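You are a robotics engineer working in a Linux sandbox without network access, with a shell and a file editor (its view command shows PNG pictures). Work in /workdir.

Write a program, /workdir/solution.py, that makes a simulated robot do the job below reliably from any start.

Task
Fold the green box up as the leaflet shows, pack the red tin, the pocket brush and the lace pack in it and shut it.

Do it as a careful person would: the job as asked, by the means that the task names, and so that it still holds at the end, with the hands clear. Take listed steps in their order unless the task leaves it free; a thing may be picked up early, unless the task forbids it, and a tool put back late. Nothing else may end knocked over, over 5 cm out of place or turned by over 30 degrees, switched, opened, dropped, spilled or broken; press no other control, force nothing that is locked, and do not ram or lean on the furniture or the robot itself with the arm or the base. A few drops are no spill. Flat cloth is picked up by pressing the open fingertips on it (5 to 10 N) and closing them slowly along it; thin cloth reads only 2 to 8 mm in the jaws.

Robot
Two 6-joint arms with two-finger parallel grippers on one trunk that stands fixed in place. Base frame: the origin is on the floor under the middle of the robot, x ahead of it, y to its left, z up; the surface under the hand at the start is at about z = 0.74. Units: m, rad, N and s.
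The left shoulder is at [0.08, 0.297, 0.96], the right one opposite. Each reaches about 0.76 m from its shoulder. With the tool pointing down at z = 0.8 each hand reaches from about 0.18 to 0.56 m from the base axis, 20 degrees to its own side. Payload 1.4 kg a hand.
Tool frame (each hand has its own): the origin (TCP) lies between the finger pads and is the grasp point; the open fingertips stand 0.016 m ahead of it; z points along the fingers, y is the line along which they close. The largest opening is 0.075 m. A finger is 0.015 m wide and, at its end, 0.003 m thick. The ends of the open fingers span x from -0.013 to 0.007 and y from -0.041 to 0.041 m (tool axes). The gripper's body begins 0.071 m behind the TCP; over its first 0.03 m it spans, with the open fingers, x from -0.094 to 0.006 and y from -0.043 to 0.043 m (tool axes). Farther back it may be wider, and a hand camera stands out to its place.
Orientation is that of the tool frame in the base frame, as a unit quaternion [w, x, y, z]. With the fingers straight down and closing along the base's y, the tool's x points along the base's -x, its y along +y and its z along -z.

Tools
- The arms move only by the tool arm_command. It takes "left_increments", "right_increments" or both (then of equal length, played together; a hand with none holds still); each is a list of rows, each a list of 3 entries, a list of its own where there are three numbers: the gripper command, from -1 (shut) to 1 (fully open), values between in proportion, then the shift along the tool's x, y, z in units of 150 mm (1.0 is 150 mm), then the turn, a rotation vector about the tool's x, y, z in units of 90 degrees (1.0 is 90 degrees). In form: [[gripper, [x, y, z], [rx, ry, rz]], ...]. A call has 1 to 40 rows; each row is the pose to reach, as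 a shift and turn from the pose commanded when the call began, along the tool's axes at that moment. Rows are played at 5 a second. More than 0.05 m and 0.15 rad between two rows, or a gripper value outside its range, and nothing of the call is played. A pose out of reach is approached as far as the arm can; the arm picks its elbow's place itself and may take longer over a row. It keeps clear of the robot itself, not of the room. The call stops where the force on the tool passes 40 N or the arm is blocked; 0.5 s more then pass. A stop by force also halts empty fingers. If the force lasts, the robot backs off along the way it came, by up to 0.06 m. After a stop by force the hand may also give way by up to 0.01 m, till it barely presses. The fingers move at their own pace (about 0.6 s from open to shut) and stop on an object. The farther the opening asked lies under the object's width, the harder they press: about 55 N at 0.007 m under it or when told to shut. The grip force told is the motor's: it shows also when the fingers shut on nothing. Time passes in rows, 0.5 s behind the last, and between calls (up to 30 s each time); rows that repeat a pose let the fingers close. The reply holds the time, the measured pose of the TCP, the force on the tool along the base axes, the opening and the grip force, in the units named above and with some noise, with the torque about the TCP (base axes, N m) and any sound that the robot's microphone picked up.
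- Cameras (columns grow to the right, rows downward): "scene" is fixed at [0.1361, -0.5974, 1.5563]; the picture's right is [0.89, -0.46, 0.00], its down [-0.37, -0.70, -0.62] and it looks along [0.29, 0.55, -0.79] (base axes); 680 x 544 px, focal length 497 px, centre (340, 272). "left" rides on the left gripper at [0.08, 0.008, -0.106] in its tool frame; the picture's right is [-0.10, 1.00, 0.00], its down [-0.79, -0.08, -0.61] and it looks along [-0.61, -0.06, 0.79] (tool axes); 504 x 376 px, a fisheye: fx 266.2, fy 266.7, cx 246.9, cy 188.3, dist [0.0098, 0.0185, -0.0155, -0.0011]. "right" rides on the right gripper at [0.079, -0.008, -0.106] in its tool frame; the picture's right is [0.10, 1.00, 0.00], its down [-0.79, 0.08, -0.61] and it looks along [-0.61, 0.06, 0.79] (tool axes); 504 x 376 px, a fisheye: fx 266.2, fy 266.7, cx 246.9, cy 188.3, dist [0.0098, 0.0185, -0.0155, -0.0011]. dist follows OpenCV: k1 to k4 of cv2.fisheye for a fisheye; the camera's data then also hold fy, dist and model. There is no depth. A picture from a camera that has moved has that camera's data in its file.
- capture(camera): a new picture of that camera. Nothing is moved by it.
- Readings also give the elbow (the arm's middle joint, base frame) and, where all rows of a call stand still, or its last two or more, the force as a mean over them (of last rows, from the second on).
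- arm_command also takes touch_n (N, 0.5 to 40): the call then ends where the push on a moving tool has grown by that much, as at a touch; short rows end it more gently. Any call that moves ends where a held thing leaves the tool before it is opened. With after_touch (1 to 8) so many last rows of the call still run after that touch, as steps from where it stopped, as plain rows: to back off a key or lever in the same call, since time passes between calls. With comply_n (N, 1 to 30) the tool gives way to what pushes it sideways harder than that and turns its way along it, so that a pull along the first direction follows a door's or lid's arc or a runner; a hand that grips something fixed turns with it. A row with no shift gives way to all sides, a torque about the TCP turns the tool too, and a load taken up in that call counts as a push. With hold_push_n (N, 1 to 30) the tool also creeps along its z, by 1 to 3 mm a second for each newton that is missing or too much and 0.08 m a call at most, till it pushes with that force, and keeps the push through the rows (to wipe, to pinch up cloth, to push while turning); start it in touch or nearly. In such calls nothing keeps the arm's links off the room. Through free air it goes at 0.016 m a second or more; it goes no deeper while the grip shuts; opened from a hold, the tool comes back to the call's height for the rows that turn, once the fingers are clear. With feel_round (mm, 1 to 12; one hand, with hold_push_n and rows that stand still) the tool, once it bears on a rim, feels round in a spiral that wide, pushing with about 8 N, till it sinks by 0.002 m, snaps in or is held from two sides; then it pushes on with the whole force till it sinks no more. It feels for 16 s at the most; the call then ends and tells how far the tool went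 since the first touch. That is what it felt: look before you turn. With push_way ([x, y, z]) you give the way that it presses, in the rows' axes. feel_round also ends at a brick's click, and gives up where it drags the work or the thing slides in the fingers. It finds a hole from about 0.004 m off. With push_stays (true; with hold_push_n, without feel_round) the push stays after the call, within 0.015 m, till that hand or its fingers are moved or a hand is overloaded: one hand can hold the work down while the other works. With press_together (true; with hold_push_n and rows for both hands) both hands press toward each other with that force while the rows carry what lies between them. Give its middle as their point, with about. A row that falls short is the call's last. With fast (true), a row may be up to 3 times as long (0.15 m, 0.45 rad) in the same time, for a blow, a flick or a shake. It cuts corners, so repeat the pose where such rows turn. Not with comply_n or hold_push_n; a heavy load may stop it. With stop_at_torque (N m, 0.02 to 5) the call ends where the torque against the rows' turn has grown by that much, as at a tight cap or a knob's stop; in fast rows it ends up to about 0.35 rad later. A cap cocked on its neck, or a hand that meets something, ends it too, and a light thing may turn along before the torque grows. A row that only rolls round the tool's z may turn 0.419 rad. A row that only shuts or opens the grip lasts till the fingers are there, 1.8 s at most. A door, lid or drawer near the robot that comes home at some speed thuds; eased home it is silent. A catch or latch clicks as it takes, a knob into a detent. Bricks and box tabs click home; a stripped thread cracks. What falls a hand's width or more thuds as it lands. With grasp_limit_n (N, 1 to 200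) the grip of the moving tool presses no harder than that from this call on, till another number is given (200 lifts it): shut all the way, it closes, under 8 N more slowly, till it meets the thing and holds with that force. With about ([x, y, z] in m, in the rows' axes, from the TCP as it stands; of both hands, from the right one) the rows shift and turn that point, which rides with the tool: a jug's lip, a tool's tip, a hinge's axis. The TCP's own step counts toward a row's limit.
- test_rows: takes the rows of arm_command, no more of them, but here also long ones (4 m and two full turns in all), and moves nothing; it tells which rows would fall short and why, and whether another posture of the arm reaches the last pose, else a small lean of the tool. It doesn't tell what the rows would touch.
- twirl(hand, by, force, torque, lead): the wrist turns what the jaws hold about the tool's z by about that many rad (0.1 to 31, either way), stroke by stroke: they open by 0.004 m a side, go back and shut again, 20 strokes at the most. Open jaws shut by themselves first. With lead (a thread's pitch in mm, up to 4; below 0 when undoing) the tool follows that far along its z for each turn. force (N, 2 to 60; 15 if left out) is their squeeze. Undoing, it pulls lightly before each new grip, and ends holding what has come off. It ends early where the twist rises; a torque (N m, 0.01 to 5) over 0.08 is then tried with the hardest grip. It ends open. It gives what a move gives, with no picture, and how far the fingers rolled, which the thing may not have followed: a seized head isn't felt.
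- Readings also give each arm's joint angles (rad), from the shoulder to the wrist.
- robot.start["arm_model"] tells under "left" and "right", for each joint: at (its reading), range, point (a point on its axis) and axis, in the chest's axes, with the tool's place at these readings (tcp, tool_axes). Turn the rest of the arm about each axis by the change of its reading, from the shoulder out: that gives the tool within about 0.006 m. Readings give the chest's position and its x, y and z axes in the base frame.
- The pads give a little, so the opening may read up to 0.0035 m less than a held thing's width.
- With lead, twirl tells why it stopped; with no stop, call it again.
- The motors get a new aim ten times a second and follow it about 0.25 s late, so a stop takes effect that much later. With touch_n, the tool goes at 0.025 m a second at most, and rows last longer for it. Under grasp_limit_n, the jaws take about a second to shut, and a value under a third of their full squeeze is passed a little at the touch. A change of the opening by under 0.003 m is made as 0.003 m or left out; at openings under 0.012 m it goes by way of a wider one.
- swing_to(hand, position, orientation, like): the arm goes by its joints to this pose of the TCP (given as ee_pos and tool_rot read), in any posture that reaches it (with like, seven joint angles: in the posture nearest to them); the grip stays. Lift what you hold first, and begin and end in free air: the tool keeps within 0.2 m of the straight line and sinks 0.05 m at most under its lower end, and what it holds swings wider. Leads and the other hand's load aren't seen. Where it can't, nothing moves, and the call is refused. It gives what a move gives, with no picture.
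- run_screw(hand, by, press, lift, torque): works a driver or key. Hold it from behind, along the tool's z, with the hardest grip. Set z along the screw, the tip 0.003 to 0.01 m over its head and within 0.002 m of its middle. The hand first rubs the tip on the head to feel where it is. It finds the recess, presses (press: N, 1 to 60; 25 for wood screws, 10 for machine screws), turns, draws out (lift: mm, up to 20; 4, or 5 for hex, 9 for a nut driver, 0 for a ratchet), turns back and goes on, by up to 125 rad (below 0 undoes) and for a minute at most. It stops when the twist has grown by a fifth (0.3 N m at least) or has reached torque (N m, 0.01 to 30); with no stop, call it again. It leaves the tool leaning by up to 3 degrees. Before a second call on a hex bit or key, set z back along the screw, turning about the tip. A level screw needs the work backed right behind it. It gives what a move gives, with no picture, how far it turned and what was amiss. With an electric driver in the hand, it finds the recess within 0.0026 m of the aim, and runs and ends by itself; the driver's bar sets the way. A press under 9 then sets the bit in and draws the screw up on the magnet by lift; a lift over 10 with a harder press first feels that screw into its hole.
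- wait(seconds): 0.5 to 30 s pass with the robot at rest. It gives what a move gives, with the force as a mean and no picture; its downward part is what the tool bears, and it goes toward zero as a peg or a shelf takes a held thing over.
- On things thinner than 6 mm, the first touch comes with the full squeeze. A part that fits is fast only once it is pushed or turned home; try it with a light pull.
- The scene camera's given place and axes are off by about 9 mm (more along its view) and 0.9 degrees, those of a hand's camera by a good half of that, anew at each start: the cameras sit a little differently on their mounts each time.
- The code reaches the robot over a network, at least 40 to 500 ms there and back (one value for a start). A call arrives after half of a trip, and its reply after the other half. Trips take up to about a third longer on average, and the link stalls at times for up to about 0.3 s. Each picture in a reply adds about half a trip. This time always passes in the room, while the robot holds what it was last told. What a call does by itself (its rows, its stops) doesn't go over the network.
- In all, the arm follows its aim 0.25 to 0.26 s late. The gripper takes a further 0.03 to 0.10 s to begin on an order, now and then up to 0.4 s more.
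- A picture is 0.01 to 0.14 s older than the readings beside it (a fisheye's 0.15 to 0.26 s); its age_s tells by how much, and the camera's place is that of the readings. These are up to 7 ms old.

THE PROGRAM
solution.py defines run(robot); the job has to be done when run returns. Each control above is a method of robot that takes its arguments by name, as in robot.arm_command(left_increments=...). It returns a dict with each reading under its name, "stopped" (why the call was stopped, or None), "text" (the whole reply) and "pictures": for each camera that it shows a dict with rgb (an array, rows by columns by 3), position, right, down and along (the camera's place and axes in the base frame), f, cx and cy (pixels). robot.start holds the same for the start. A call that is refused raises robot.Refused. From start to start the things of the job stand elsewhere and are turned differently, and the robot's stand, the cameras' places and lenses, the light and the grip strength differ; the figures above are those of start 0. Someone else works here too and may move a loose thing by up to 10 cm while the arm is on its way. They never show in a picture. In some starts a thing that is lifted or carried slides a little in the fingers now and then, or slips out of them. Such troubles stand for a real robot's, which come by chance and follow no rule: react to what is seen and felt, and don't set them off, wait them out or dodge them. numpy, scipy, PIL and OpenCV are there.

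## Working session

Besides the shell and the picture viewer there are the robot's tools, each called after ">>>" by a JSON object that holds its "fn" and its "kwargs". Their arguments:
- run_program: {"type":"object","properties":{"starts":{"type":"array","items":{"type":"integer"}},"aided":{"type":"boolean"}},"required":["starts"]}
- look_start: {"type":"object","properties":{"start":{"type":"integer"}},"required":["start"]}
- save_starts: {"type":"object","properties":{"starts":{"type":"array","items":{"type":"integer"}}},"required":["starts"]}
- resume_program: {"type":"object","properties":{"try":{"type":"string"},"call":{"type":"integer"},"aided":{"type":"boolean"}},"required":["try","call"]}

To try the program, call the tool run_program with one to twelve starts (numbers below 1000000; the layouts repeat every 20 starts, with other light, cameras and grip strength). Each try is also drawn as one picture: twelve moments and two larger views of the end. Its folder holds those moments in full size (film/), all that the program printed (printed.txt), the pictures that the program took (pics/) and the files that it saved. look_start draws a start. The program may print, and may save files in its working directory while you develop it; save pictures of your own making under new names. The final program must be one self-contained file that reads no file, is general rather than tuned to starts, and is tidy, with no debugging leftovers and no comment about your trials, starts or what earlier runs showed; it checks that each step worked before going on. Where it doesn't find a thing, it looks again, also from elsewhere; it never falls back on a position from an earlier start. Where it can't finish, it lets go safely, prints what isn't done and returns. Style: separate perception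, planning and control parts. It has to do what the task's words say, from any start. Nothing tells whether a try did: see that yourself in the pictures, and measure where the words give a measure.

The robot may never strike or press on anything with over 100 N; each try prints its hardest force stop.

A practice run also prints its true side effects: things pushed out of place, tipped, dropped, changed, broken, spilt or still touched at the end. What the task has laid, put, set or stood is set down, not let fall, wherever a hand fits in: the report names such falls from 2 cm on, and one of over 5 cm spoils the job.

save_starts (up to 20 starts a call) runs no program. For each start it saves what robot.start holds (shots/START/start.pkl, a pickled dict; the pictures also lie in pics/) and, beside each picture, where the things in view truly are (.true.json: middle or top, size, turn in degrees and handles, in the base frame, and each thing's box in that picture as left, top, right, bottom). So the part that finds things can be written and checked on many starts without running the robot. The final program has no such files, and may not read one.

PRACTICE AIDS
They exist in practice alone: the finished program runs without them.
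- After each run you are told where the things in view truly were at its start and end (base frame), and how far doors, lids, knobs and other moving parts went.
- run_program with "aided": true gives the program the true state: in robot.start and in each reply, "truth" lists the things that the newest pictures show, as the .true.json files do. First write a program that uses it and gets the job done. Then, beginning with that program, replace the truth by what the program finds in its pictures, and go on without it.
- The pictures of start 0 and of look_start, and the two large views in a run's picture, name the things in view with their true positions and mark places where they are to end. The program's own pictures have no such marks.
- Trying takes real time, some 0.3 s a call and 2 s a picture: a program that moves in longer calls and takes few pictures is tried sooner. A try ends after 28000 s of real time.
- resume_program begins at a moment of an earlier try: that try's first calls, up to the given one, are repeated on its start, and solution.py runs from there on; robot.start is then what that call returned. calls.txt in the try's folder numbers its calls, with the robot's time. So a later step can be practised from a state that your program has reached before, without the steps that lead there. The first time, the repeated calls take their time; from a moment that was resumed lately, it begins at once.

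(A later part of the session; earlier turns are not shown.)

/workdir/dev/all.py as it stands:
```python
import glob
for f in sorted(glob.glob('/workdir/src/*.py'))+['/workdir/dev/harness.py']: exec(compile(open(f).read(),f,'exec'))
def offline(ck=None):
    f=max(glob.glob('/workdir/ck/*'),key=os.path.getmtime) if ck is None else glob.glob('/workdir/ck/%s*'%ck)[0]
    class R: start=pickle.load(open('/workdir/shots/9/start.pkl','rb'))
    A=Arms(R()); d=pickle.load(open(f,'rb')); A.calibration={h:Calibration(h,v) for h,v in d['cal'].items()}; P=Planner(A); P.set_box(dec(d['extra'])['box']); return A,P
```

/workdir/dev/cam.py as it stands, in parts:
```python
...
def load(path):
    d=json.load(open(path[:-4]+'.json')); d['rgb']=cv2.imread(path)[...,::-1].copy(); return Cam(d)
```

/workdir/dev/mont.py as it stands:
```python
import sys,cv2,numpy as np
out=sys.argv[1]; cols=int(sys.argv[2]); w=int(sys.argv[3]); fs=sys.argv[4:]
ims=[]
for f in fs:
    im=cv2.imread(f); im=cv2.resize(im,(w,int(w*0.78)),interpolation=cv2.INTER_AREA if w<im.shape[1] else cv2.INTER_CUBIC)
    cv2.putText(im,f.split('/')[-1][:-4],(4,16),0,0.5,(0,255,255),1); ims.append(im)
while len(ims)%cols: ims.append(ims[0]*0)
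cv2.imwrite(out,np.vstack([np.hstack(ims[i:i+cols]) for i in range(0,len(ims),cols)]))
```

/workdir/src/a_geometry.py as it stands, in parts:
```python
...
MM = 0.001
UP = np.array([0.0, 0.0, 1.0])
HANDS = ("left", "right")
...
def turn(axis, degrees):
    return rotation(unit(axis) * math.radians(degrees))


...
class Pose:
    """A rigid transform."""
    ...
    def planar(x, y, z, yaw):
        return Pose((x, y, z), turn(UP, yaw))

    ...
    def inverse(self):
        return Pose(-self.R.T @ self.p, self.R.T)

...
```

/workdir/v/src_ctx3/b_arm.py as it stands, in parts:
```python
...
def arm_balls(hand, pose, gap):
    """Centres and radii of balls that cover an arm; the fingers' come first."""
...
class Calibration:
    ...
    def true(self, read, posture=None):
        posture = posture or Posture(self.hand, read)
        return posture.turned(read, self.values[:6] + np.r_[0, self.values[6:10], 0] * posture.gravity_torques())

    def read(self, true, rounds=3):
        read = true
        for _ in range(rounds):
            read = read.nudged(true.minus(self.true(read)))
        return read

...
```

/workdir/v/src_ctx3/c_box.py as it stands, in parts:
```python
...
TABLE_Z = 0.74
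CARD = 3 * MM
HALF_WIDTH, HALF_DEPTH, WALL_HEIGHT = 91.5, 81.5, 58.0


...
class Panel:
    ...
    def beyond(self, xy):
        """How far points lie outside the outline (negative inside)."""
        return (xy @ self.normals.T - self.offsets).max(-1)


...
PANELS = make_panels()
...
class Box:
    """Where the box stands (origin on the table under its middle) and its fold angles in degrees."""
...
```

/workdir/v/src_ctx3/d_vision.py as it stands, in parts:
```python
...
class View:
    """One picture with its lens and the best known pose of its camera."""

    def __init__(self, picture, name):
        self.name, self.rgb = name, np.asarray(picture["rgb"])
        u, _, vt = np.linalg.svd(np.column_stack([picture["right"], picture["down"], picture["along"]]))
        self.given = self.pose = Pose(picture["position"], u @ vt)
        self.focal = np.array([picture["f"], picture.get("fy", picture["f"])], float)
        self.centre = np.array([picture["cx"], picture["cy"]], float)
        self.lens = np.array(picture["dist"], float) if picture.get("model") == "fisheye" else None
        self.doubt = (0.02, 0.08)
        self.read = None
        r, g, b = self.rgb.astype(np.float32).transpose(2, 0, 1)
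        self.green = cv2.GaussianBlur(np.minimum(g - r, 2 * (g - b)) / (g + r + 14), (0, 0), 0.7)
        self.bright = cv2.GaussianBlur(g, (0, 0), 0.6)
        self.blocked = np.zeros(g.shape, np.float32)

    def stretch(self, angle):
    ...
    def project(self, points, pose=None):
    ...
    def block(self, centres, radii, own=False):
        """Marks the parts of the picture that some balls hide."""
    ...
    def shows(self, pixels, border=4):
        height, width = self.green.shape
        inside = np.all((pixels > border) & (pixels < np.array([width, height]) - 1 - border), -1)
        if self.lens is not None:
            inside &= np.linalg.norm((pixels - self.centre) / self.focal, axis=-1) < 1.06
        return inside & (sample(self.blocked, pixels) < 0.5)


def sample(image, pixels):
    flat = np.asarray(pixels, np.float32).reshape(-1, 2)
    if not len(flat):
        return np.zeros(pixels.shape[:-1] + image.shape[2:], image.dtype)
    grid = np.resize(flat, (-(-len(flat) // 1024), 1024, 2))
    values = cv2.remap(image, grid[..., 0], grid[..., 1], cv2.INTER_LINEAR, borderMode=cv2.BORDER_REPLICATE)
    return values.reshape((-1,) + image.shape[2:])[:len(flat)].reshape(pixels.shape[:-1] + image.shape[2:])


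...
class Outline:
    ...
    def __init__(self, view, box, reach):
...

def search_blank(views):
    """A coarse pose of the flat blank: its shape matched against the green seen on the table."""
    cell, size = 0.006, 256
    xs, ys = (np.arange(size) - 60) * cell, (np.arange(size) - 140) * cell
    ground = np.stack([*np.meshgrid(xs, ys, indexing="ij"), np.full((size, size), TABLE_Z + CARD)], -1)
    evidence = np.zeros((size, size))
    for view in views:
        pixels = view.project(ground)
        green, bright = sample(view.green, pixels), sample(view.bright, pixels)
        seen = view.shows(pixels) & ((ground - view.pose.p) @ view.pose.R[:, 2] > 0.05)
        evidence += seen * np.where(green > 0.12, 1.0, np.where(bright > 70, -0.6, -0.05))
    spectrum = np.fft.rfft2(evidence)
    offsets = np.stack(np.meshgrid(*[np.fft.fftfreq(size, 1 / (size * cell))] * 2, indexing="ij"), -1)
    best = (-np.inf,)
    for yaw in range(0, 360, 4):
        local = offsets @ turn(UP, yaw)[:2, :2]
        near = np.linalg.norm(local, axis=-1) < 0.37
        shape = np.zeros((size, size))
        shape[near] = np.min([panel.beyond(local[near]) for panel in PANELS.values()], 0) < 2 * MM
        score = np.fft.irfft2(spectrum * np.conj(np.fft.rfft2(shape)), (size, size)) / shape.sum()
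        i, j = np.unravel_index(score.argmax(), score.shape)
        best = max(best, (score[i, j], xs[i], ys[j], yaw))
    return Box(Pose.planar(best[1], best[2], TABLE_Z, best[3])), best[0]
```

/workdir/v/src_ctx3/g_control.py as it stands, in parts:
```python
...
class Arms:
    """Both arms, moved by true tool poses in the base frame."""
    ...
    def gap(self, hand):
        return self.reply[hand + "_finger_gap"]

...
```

```bash
cd /workdir && cat > v/showmaps.py <<'E'
import pickle,numpy as np,sys
XS=(.31,.34,.37,.40,.43,.46); YS=(-.06,-.11,-.16,-.21,-.26); WS=(150,165,180,195,210)
names='s+pry s+sw s+pr s-pry s-sw s-pr fe+ fe- be+ be- inpry roll seat flpry flsw w+pry w+sw w+pr w-pry w-sw w-pr lift raise shut'.split()
M={n:pickle.load(open('v/map_%s.pkl'%n,'rb')) for n in names}
print('rows: yaw; groups: x=',XS,' digits: y=',YS)
for n in names:
    print('%-6s'%n, ' | '.join(' '.join(''.join('.' if v==0 else str(min(9,int(v*10))) for v in M[n][i,j]) for j in range(6)) for i in range(5)))
E
python3 v/showmaps.py
```

```text
rows: yaw; groups: x= (0.31, 0.34, 0.37, 0.4, 0.43, 0.46)  digits: y= (-0.06, -0.11, -0.16, -0.21, -0.26)
s+pry  ..... 79999 99999 99999 99999 98998 | ..... ..122 89998 99999 98899 99999 | ..... ..... 67764 98999 89989 88989 | ..... ..... 41699 78999 88989 87898 | ..... 38999 89999 99999 98989 88899
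s+sw   64566 77777 88888 88886 88888 88886 | ..... 78888 88788 88867 88767 77766 | ..... ..... 76767 75677 76666 65666 | ..... 76888 88868 88677 77666 55666 | 66666 77786 88678 87876 88866 88666
s+pr   99999 99999 99999 99999 99999 99999 | 89998 99999 99999 99999 99999 99999 | 34455 99999 99999 99999 99999 99999 | 99988 99999 99999 99999 99999 99999 | 99999 99999 99999 99999 99999 99999
s-pry  99999 99999 99999 99999 99999 .5887 | 99999 99999 99999 99999 .6989 ..584 | 99999 89999 98999 58899 .5777 ..... | 99999 89999 99999 .4999 ...27 ..... | 99999 99999 99999 4.999 ...99 ....8
s-sw   99999 99999 89999 88899 88888 87887 | 99998 99999 88999 88777 88877 68877 | 98888 89998 87999 87899 77774 ..... | 87778 89878 87999 87678 71..6 ..... | 99888 79999 88999 88699 88788 87.18
s-pr   99999 99999 99999 99999 99999 99998 | 99999 99999 99999 99999 88997 ..... | 99999 99999 99999 48989 ..... ..... | 99999 99999 97999 4..69 ..... ..... | 99999 99999 99999 99789 935.9 12...
fe+    99538 99768 99678 99758 99868 99789 | 52899 55999 78999 88999 78999 98999 | 66666 89999 99999 99999 99999 99999 | ..... ..... 99999 99999 99999 99999 | ..... ..... ..... 99999 99999 99999
fe-    5.... ..... ..... ..... ..... ..... | 95..3 9.... 2.... ..... ..... ..... | 99.38 94.49 9..47 ...48 ...38 ..... | 86699 87699 95699 7.899 ...89 ....4 | 47999 68899 49999 35999 4.699 ...79
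be+    ..... ..... ..... 95.29 99.69 97.49 | ..... ..... 24999 94999 95999 95999 | 67668 99999 99999 99999 99999 99999 | 99999 99999 99999 99999 99999 99999 | 99999 99999 99999 99999 99999 99999
be-    99999 99999 99999 99999 99999 99999 | 99999 99999 99999 99999 99999 99999 | 99999 99999 99999 99999 99999 2443. | 99999 99999 99997 79997 ..477 ..... | 99984 99972 7984. .483. ...2. .....
inpry  88888 88888 88888 88388 86338 61..3 | 88877 88888 88888 86888 85488 62.68 | 67666 88688 88888 88888 85888 61688 | 34444 66666 88888 88888 88888 68888 | .3333 33333 66666 88767 88888 88888
roll   55554 64554 6754. 6554. 5544. 544.. | .353. 5554. 8754. 7454. 754.. 554.. | 3.... 863.. 8353. 765.. 754.. 554.. | ..... 66... 85... 643.. 73... 53... | ..... ..... ..... 6.... 5.... 3....
seat   99999 99999 99999 99999 99999 99999 | 99999 99999 99999 99999 99999 99999 | 99999 99999 99999 99999 99999 99999 | 99999 99999 99999 99999 99999 99999 | 99999 99999 99999 99999 99999 99998
flpry  ....7 ...89 ..499 99899 99999 99999 | 89899 99999 99999 99999 99999 99999 | 99999 99999 99999 99999 99999 99999 | 99999 99999 99999 99998 99994 9994. | 99999 99989 9899. 997.. 5.... .....
flsw   ..899 88899 99999 99999 99999 99999 | 99999 99999 99999 99999 99999 99999 | 99999 99999 99999 99999 99998 99999 | 99999 99999 99999 99999 98998 99988 | 99999 99999 99998 99985 9888. 887..
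w+pry  ..... ..... ..... ..... 77555 99999 | ..... ..... ....7 985.8 99999 99998 | ....2 ...89 75899 99998 99999 99988 | 89999 99999 99999 89999 88888 88878 | 99999 98998 89999 78888 78788 33441
w+sw   ..... ..... ..... 11111 87777 78777 | ..... ....4 ....6 77776 77677 67775 | ...77 77777 77767 77676 66656 66666 | 77778 66777 76677 65666 65656 45555 | 77778 65777 66667 56666 55556 35555
w+pr   ..... ..... ..... 44554 98898 99999 | ....9 ...99 55599 99999 99999 99999 | 22999 66999 99999 99999 99999 99999 | 99999 99999 99999 99999 99999 99999 | 99999 99999 99999 99999 99999 99999
w-pry  666.. 88888 99998 99999 99999 99999 | 87888 99889 99999 99999 99999 99998 | 99999 99999 99999 99999 98988 ..... | 99999 99999 99999 27953 ...22 ..... | 99998 89999 27443 ..3.. ..... .....
w-sw   66546 66666 77666 78888 88788 88888 | 65667 87657 88878 87788 88888 88876 | 86778 78788 88878 88888 55775 ..... | 78888 88888 78888 16653 ...1. ..... | 78888 68888 13677 ..122 ..... .....
w-pr   99899 99999 99999 99999 99999 99999 | 99999 99999 99999 99999 99998 9994. | 99999 99999 99999 99999 1122. ..... | 99999 99999 59999 ..355 ..... ..... | 99999 49999 ..778 ..... ..... .....
lift   ...89 ...96 ...9. ..37. 337.. 264.. | .1999 36999 88994 8899. 9896. 999.. | 99998 99999 99995 9998. 9998. 899.. | 99998 99896 99992 9999. 9997. 989.. | 89995 9999. 9993. 996.. 75... 2....
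raise  ...74 ..275 ..26. ..27. .24.. 265.. | .1734 2.956 99973 9997. 9996. 999.. | 8863. 8864. 9866. 9976. 9976. 976.. | 662.. 662.. 661.. 66... 66... 5.... | 5.... 4.... ..... ..... ..... .....
shut   ...78 ...58 ...48 ...48 ...67 ...36 | ..774 .3773 .2888 .5788 .4888 .2786 | 251.. 3722. 8875. 8776. 8887. 8878. | ..... 2.... 81... 88... 87... 85... | ..... ..... ..... ..... ..... .....
```

View /workdir/v/lay.png

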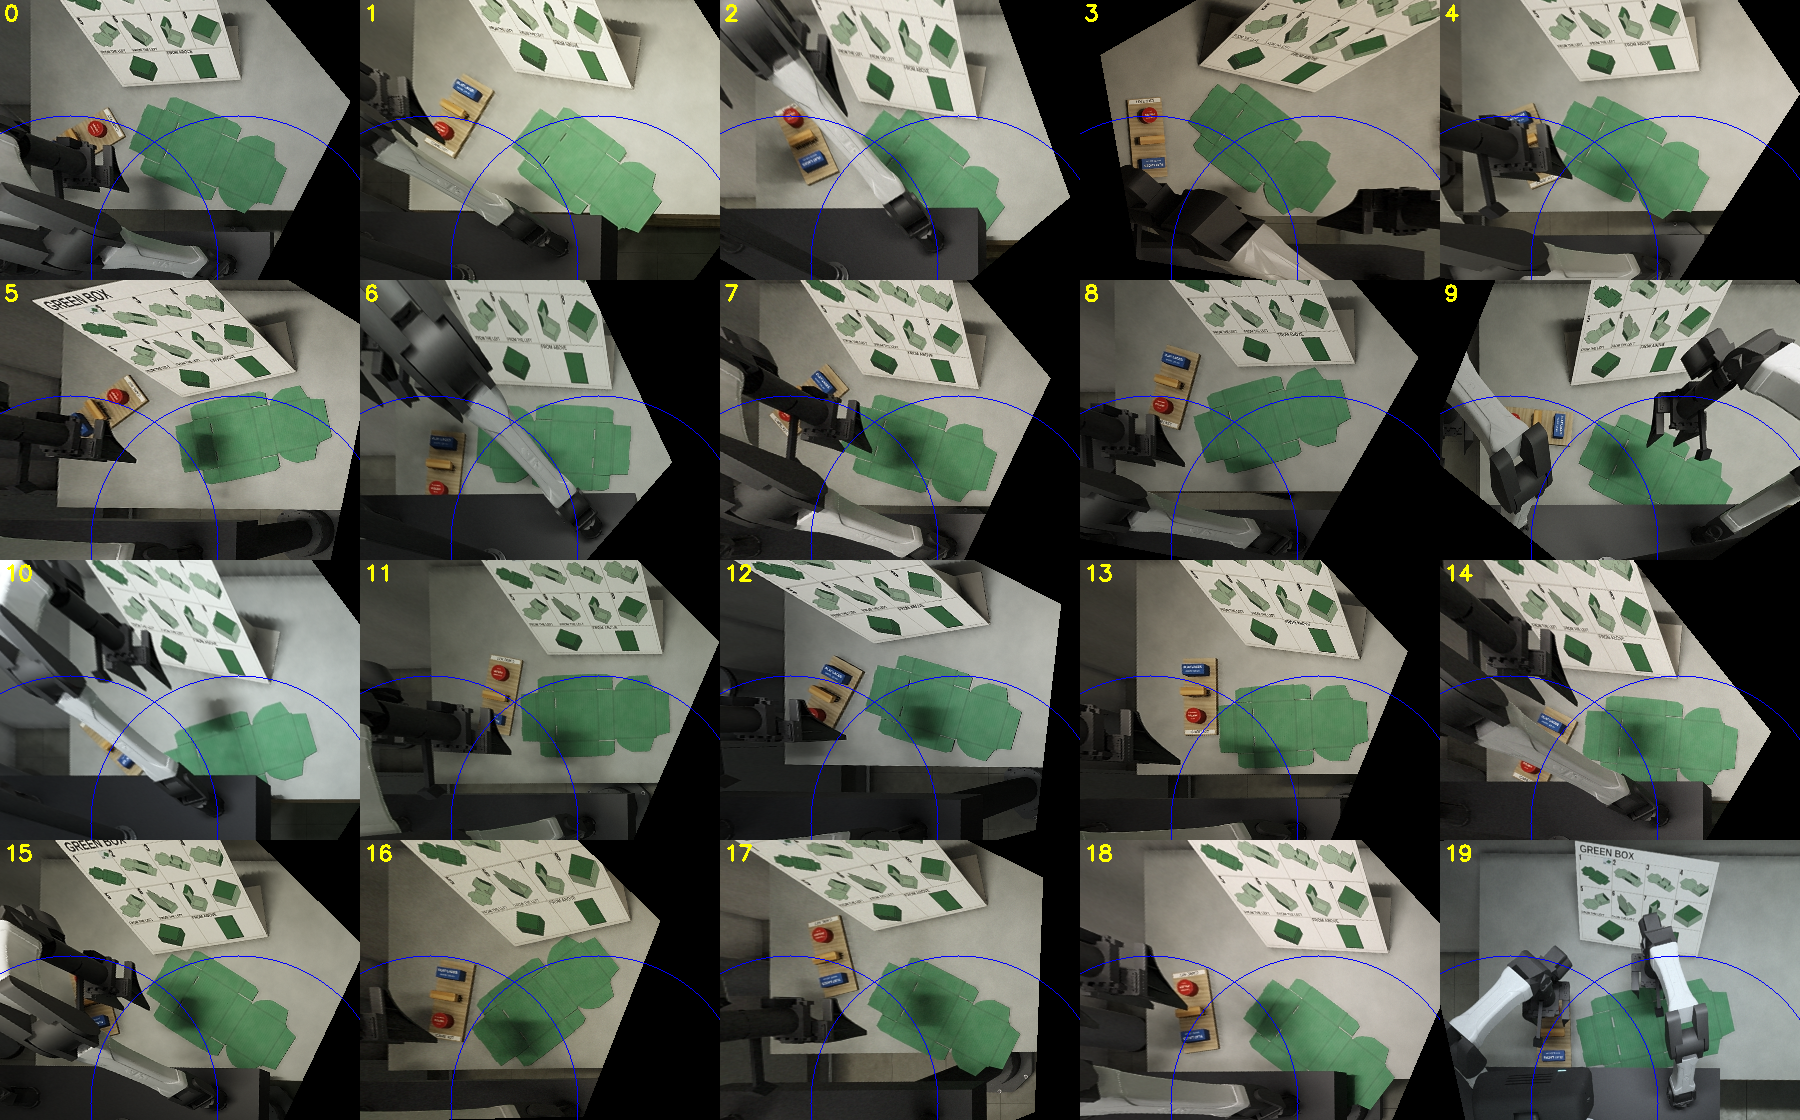

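```bash
cd /workdir
python3 dev/mont.py v/m.png 4 480 shots/{0,1,3,5,7,10,13,19}/pics/*left.png; python3 - <<'E'
import json,glob
for s in range(20):
    out=[]
    seen={}
    for f in glob.glob('/workdir/shots/%d/pics/*.true.json'%s):
        d=json.load(open(f)); 
        for t in d.get('things',d.get('truth')): seen[t['name']]=t
    if s==0: print([n for n in seen if not n.startswith('green box ')]); print({k:v for k,v in seen['pocket brush'].items()})
    print(s,' | '.join('%s %.3f %.3f %s'%(n[:5],*(t.get('centre') or t.get('top'))[:2],t.get('yaw')) for n,t in sorted(seen.items()) if not n.startswith('green box ') and ('centre' in t or 'top' in t)))
E
```

```text
['green box', 'red tin', 'pocket brush', 'lace pack', 'goods board']
{'name': 'pocket brush', 'centre': [0.478, 0.267, 0.758], 'size': [0.085, 0.028, 0.021], 'yaw': 31.0, 'tilt': 0, 'foot_top_z': [0.748, 0.769], 'box': [242, 184, 290, 232]}
0 goods 0.483 0.258 31.0 | green 0.463 -0.123 157.0 | lace  0.437 0.335 31.0 | pocke 0.478 0.267 31.0 | red t 0.521 0.194 31.0
1 green 0.428 -0.223 145.0 | lace  0.658 0.132 -119.0 | pocke 0.588 0.170 -119.0 | red t 0.513 0.211 -119.0
2 goods 0.489 0.214 114.0 | green 0.414 -0.163 143.0 | lace  0.407 0.178 114.0 | pocke 0.480 0.210 114.0 | red t 0.558 0.245 114.0
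3 green 0.519 -0.040 143.0 | lace  0.424 0.311 96.0 | pocke 0.504 0.319 96.0 | red t 0.589 0.328 96.0
4 goods 0.475 0.200 -69.0 | green 0.463 -0.084 152.0 | lace  0.559 0.232 -69.0 | pocke 0.484 0.203 -69.0 | red t 0.405 0.172 -69.0
5 green 0.453 -0.288 -167.0 | lace  0.490 0.243 38.0 | pocke 0.540 0.180 38.0 | red t 0.592 0.113 38.0
6 goods 0.313 0.266 -96.0 | green 0.394 -0.192 -4.0 | lace  0.403 0.256 -96.0 | pocke 0.323 0.265 -96.0 | red t 0.239 0.274 -96.0
7 green 0.417 -0.069 163.0 | lace  0.623 0.193 -138.0 | pocke 0.570 0.253 -138.0 | red t 0.513 0.316 -138.0
8 goods 0.614 0.231 -106.0 | green 0.483 -0.056 -165.0 | lace  0.701 0.206 -106.0 | pocke 0.624 0.228 -106.0 | red t 0.542 0.251 -106.0
9 green 0.338 -0.175 155.0 | lace  0.471 0.119 175.0 | pocke 0.478 0.199 175.0 | red t 0.486 0.283 175.0
10 green 0.285 -0.210 -163.0 | lace  0.287 0.103 135.0 | pocke 0.344 0.159 135.0 | red t 0.405 0.219 135.0
11 goods 0.520 0.082 79.0 | green 0.441 -0.197 -179.0 | lace  0.432 0.100 79.0 | pocke 0.510 0.084 79.0 | red t 0.593 0.067 79.0
12 green 0.470 -0.167 164.0 | lace  0.568 0.129 -118.0 | pocke 0.497 0.167 -118.0 | red t 0.423 0.208 -118.0
13 green 0.419 -0.118 -177.0 | lace  0.619 0.152 -89.0 | pocke 0.539 0.151 -89.0 | red t 0.454 0.150 -89.0
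14 goods 0.328 0.183 -117.0 | green 0.362 -0.159 175.0 | lace  0.408 0.142 -117.0 | pocke 0.337 0.178 -117.0 | red t 0.261 0.217 -117.0
15 goods 0.425 0.237 106.0 | green 0.421 -0.168 149.0 | lace  0.338 0.213 106.0 | pocke 0.415 0.235 106.0 | red t 0.497 0.258 106.0
16 goods 0.440 0.214 -99.0 | green 0.397 -0.063 -143.0 | lace  0.529 0.200 -99.0 | pocke 0.450 0.213 -99.0 | red t 0.366 0.227 -99.0
17 green 0.404 -0.183 153.0 | lace  0.510 0.137 103.0 | pocke 0.588 0.155 103.0 | red t 0.671 0.175 103.0
18 goods 0.382 0.119 98.0 | green 0.302 -0.256 143.0 | lace  0.293 0.106 98.0 | pocke 0.372 0.117 98.0 | red t 0.457 0.129 98.0
19 goods 0.311 0.134 92.0 | green 0.313 -0.161 -167.0 | lace  0.221 0.131 92.0 | pocke 0.301 0.133 92.0 | red t 0.386 0.136 92.0
```

View /workdir/v/m.png

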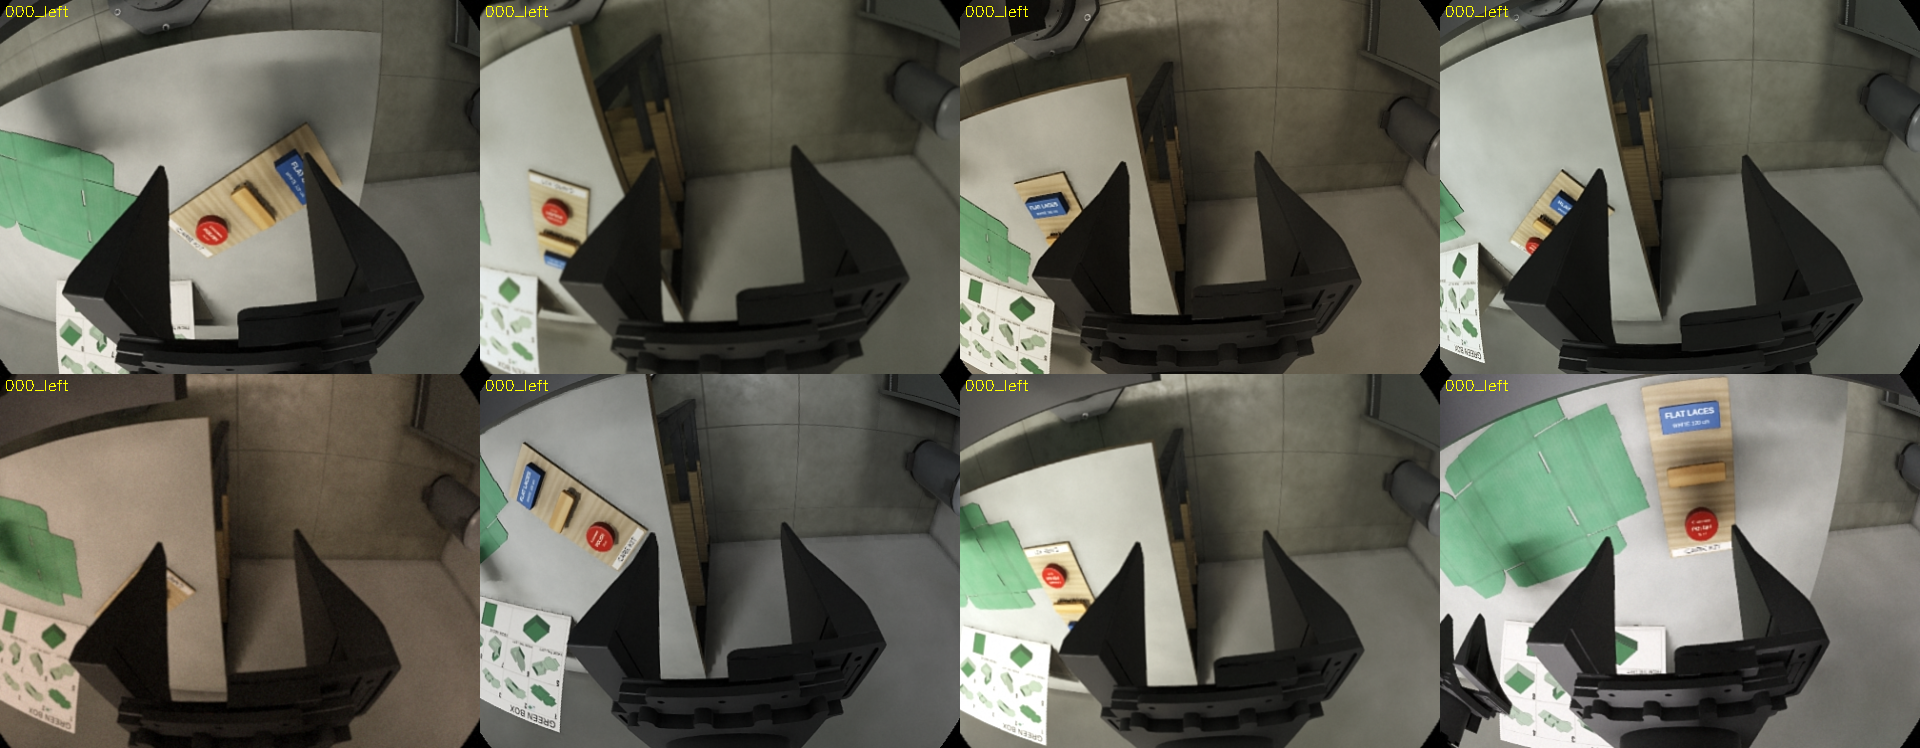

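```bash
cd /workdir && python3 - <<'E'
import re
s=open('src/d_vision.py').read()
s=s.replace('''    def __init__(self, picture, name):
        self.name, self.rgb = name, np.asarray(picture["rgb"])
''','''    def __init__(self, picture, name, tint=None):
        self.name, self.rgb = name, np.asarray(picture["rgb"])
''')
s=s.replace('''        r, g, b = self.rgb.astype(np.float32).transpose(2, 0, 1)
        self.green = cv2.GaussianBlur(np.minimum(g - r, 2 * (g - b)) / (g + r + 14), (0, 0), 0.7)
        self.bright = cv2.GaussianBlur(g, (0, 0), 0.6)
        self.blocked = np.zeros(g.shape, np.float32)
''','''        self.blocked = np.zeros(self.rgb.shape[:2], np.float32)
        self.balance(self.table_tint() if tint is None else tint)

    def balance(self, tint):
        """Takes a colour cast out of the picture."""
        self.tint, self.colour = tint, (self.rgb / tint).astype(np.float32)
        r, g, b = self.colour.transpose(2, 0, 1)
        self.green = cv2.GaussianBlur(np.minimum(g - r, 2 * (g - b)) / (g + r + 14), (0, 0), 0.7)
        self.bright = cv2.GaussianBlur(np.ascontiguousarray(g), (0, 0), 0.6)

    def table_tint(self):
        """The colour in which the grey table shows."""
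        pixels = self.project(grid((0.27, 0.6), (-0.55, 0.3), 0.01, TABLE_Z))
        colours = sample(self.rgb.astype(np.float32), pixels[self.shows(pixels)]) + 1
        tints = colours / colours[:, 1:2]
        tints = tints[(colours[:, 1] > 60) & (tints[:, 0] > 0.86) & (tints[:, 2] > 0.72)]
        return np.median(tints, axis=0) if len(tints) > 30 else np.ones(3)
''')
s=s.replace("height, width = self.green.shape","height, width = self.blocked.shape")
s=s.replace('''def sample(image, pixels):''','''def grid(xs, ys, step, z):
    x, y = np.meshgrid(np.arange(*xs, step), np.arange(*ys, step), indexing="ij")
    return np.stack([x, y, np.full(x.shape, z)], -1)


def sample(image, pixels):''')
open('src/d_vision.py','w').write(s)
E
cat > v/c1.py <<'E'
exec(open('/workdir/dev/all.py').read())
import json
np.set_printoptions(precision=2,suppress=True)
for s in range(20):
    st=pickle.load(open('shots/%d/start.pkl'%s,'rb'))
    for c in('scene','left'):
        v=View(st['pictures'][c],c); d=json.load(open('shots/%d/pics/000_%s.true.json'%(s,c))); o=[]
        for t in d.get('things',d.get('truth')):
            if t['name'] in('red tin','pocket brush','lace pack') and 'box' in t:
                l,tp,r,b=t['box']; p=v.colour[max(0,(tp+b)//2-3):(tp+b)//2+2,max(0,(l+r)//2-3):(l+r)//2+4].reshape(-1,3)
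                if len(p): p=np.median(p,0); o.append('%s %s'%(t['name'][:2],p.astype(int)))
        g=v.green[v.green>.1]
        if c=='scene' or s%3==0: print(s,c[0],v.tint[[0,2]],'green %.2f'%np.median(g),*o)
E
python3 v/c1.py
```

```text
0 s [0.99 0.94] green 0.22 re [151  49  37] po [170 135  82]
0 l [1.01 0.93] green 0.18 re [197  88  74] po [187 151  89] la [ 80  99 137]
1 s [1.01 0.9 ] green 0.18 re [163  49  34] po [208 178 113] la [ 93 124 178]
2 s [1.01 0.93] green 0.21 re [154  71  55] po [155 115  61] la [ 75  94 138]
3 s [1.06 0.87] green 0.22 re [123  29  20] po [147 117  73] la [ 46  64 110]
3 l [1.02 0.9 ] green 0.18 po [108  86  46] la [134 155 197]
4 s [1.02 0.93] green 0.22 po [192 161 101] la [ 65  91 133]
5 s [1.01 0.92] green 0.22 re [150  32  22] po [146 111  69] la [20 22 28]
6 s [0.97 0.93] green 0.21 re [145  75  64] po [141 112  65] la [17 27 46]
6 l [1.04 0.92] green 0.22 re [99 69 63] po [186 152 101] la [24 36 62]
7 s [1.02 0.92] green 0.22 re [134  31  20] la [ 65  88 133]
8 s [1.01 0.92] green 0.23 re [119  25  18] po [152 122  73] la [ 33  55 104]
9 s [1.   0.93] green 0.23 re [130  31  21] po [176 147  95] la [ 54  83 136]
9 l [1.   0.94] green 0.19 re [129  59  49] po [231 206 146] la [104 141 198]
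10 s [0.96 0.98] green 0.22 po [177 139  80] la [ 81 104 155]
11 s [0.98 0.89] green 0.23 re [161  77  68] po [162 129  76] la [2 3 7]
12 s [0.98 0.96] green 0.22 re [97 29 25] po [143 108  57] la [ 77  95 128]
12 l [0.97 1.  ] green 0.19 re [169  88  79] po [219 192 139] la [ 96 135 195]
13 s [1.03 0.89] green 0.21 re [149  40  25] po [179 150  95] la [ 37  68 126]
14 s [1.02 0.93] green 0.21 re [153  38  29] la [ 50  82 143]
15 s [1.01 0.9 ] green 0.22 po [75 51 27] la [32 49 86]
15 l [1.   0.93] green 0.19 re [194  91  75] po [112  81  40] la [ 92 106 138]
16 s [1.03 0.86] green 0.22 re [108  34  24] po [150 120  66] la [ 48  68 112]
17 s [1.01 0.92] green 0.23 re [152  68  57] po [161 122  65] la [ 67  86 138]
18 s [1.03 0.94] green 0.21 re [171  73  59] po [128  93  49] la [ 58  76 114]
18 l [1.   0.96] green 0.17 re [246 131 114] po [185 146  83] la [129 154 202]
19 s [0.95 1.  ] green 0.22 po [100  75  43] la [ 53  75 126]
```

```bash
cd /workdir && python3 - <<'E'
s=open('src/d_vision.py').read()
i=s.index('def search_blank(views):')
s=s[:i]+'''def match_shape(ground, evidence, inside, yaws):
    """The place and yaw at which a shape covers the most evidence on a grid, and its mean evidence there."""
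    cell, spectrum = ground[1, 0, 0] - ground[0, 0, 0], np.fft.rfft2(evidence)
    offsets = np.stack(np.meshgrid(*[np.fft.fftfreq(size, 1 / (size * cell)) for size in evidence.shape], indexing="ij"), -1)
    best = (-np.inf, None)
    for yaw in yaws:
        shape = inside(offsets @ turn(UP, yaw)[:2, :2])
        score = np.fft.irfft2(spectrum * np.conj(np.fft.rfft2(shape)), evidence.shape) / np.sum(shape > 0)
        if score.max() > best[0]:
            best = (score.max(), Pose.planar(*ground[np.unravel_index(score.argmax(), score.shape)], yaw))
    return best


def votes(views, ground, judge):
    """What the views that show each point of a grid say about it, added up."""
    total = np.zeros(ground.shape[:-1])
    for view in views:
        pixels = view.project(ground)
        seen = view.shows(pixels) & ((ground - view.pose.p) @ view.pose.R[:, 2] > 0.05)
        total += seen * sample(judge(view).astype(np.float32), pixels)
    return total


def search_blank(views):
    """A coarse pose of the flat blank, or None."""
    def inside(points):
        near, shape = np.linalg.norm(points, axis=-1) < 0.37, np.zeros(points.shape[:-1])
        shape[near] = np.min([panel.beyond(points[near]) for panel in PANELS.values()], 0) < 2 * MM
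        return shape

    ground = grid((-0.36, 1.175), (-0.84, 0.695), 0.006, TABLE_Z)
    evidence = votes(views, ground, lambda view: np.where(view.green > 0.12, 1.0, np.where(view.bright > 70, -0.6, -0.05)))
    score, pose = match_shape(ground, evidence, inside, range(0, 360, 4))
    return Box(pose) if score > 0.5 else None


def find_board(views):
    """The pose of the top of the wooden board on which the goods lie, or None."""
    def coloured(view):
        red, blue = view.colour[..., 0], view.colour[..., 2]
        return np.where((abs(red - blue) > 0.13 * (red + blue + 20)) & (view.green < 0.05), 1.0, -0.7)

    ground = grid((0.0, 1.023), (-0.42, 0.603), 0.004, TABLE_Z + BOARD[2])
    score, pose = match_shape(ground, np.clip(votes(views, ground, coloured), -1, 1),
                              lambda points: np.all(abs(points) < BOARD[:2] / 2, -1), range(0, 180, 3))
    return pose if score > 0.35 else None


def find_leaflet(scene, views, blank):
    """The leaning plane (x into it) on which the leaflet's green figures agree between pictures, or None."""
    def figures(view):
        v, u = np.nonzero(view.green > 0.1)
        rays = view.rays(np.column_stack([u, v]))
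        ground = blank.pose.inverse()(view.pose.p + rays * (TABLE_Z - view.pose.p[2]) / np.minimum(rays[:, 2:], -0.01))
        apart = np.min([panel.beyond(ground[:, :2]) for panel in PANELS.values()], 0) > 0.02
        image = np.full(view.green.shape, -0.4, np.float32)
        image[v[apart], u[apart]] = 1.0
        return cv2.GaussianBlur(image, (0, 0), 1.5), rays[apart & view.shows(np.column_stack([u, v]))]

    rays = figures(scene)[1]
    if len(rays) < 100:
        return None
    rays, images = rays[::len(rays) // 300 + 1], {view: figures(view)[0] for view in views}
    planes = [Pose.planar(x, -0.15, TABLE_Z, yaw) @ Pose(R=turn((0, 1, 0), LEAFLET_LEAN))
              for x in np.arange(0.45, 0.9, 0.007) for yaw in range(-48, 49, 3)]
    points = np.array([scene.pose.p + rays * ((plane.p - scene.pose.p) @ plane.R[:, 0] / (rays @ plane.R[:, 0]))[:, None]
                       for plane in planes])
    scores = np.mean(np.where(points[..., 2] > TABLE_Z, votes(views, points, images.get), -1), 1)
    return planes[scores.argmax()] if scores.max() > 0.2 else None


'''
open('src/d_vision.py','w').write(s)
s=open('src/c_box.py').read()
s=s.replace('''HALF_WIDTH, HALF_DEPTH, WALL_HEIGHT = 91.5, 81.5, 58.0
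''','''BOARD = np.array([120, 280, 8]) * MM
LEAFLET_LEAN = 38.0
GOODS = {"red tin": np.array([54, 54, 18]) * MM, "pocket brush": np.array([85, 28, 21]) * MM,
         "lace pack": np.array([80, 36, 17]) * MM}
''')
open('src/c_box.py','w').write(s)
E
grep -n "HALF_WIDTH\|HALF_DEPTH\|WALL_HEIGHT" src/*; cat > v/c2.py <<'E'
exec(open('/workdir/dev/all.py').read())
import json
for s in range(20):
    st=pickle.load(open('shots/%d/start.pkl'%s,'rb')); A=Arms(type('R',(),dict(start=st))()); vs=[]
    for c in('scene','left','right'):
        v=View(st['pictures'][c],c); vs.append(v)
        for h in HANDS: v.block(*arm_balls(h,A.pose(h),A.gap(h)),own=h==c)
    t=time.time(); b=search_blank(vs); B=find_board(vs[:2]); print(s,b and (b.pose.p*1000,b.pose.yaw()),B and (B.p*1000,B.yaw()),'%.1f'%(time.time()-t))
E
python3 v/c2.py
```

```text
0 (array([ 468., -132.,  740.]), 156.0) (array([484., 264., 748.]), 29.999999999999996) 1.8
1 (array([ 420., -204.,  740.]), 144.0) (array([576., 184., 748.]), 59.99999999999999) 1.8
2 (array([ 426., -150.,  740.]), 144.0) (array([484., 220., 748.]), 111.0) 1.8
3 (array([510., -48., 740.]), 144.0) (array([508., 320., 748.]), 93.0) 1.8
4 (array([468., -72., 740.]), 152.0) None 1.7
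5 (array([ 444., -288.,  740.]), -168.0) (array([524., 176., 748.]), 33.0) 1.7
6 (array([ 420., -192.,  740.]), -4.000000000000019) (array([364., 256., 748.]), 90.0) 1.7
7 (array([414., -84., 740.]), 164.0) None 1.6
8 (array([486., -66., 740.]), -164.00000000000003) (array([644., 208., 748.]), 72.0) 1.6
9 (array([ 324., -186.,  740.]), 152.0) (array([476., 216., 748.]), 0.0) 1.6
10 (array([ 282., -210.,  740.]), -164.00000000000003) None 1.6
11 (array([ 438., -216.,  740.]), -176.00000000000003) (array([520.,  56., 748.]), 69.0) 1.7
12 (array([ 480., -174.,  740.]), 164.0) (array([508., 148., 748.]), 57.00000000000001) 1.7
13 (array([ 414., -102.,  740.]), -176.00000000000003) None 1.6
14 (array([ 360., -168.,  740.]), 176.0) None 1.6
15 (array([ 426., -174.,  740.]), 148.0) (array([448., 224., 748.]), 102.0) 1.6
16 (array([390., -60., 740.]), -144.00000000000003) (array([424., 208., 748.]), 81.0) 1.6
17 (array([ 396., -180.,  740.]), 152.0) (array([564., 148., 748.]), 96.00000000000001) 1.7
18 (array([ 306., -252.,  740.]), 144.0) (array([384., 124., 748.]), 99.0) 1.7
19 (array([ 318., -180.,  740.]), -168.0) None 1.7
```

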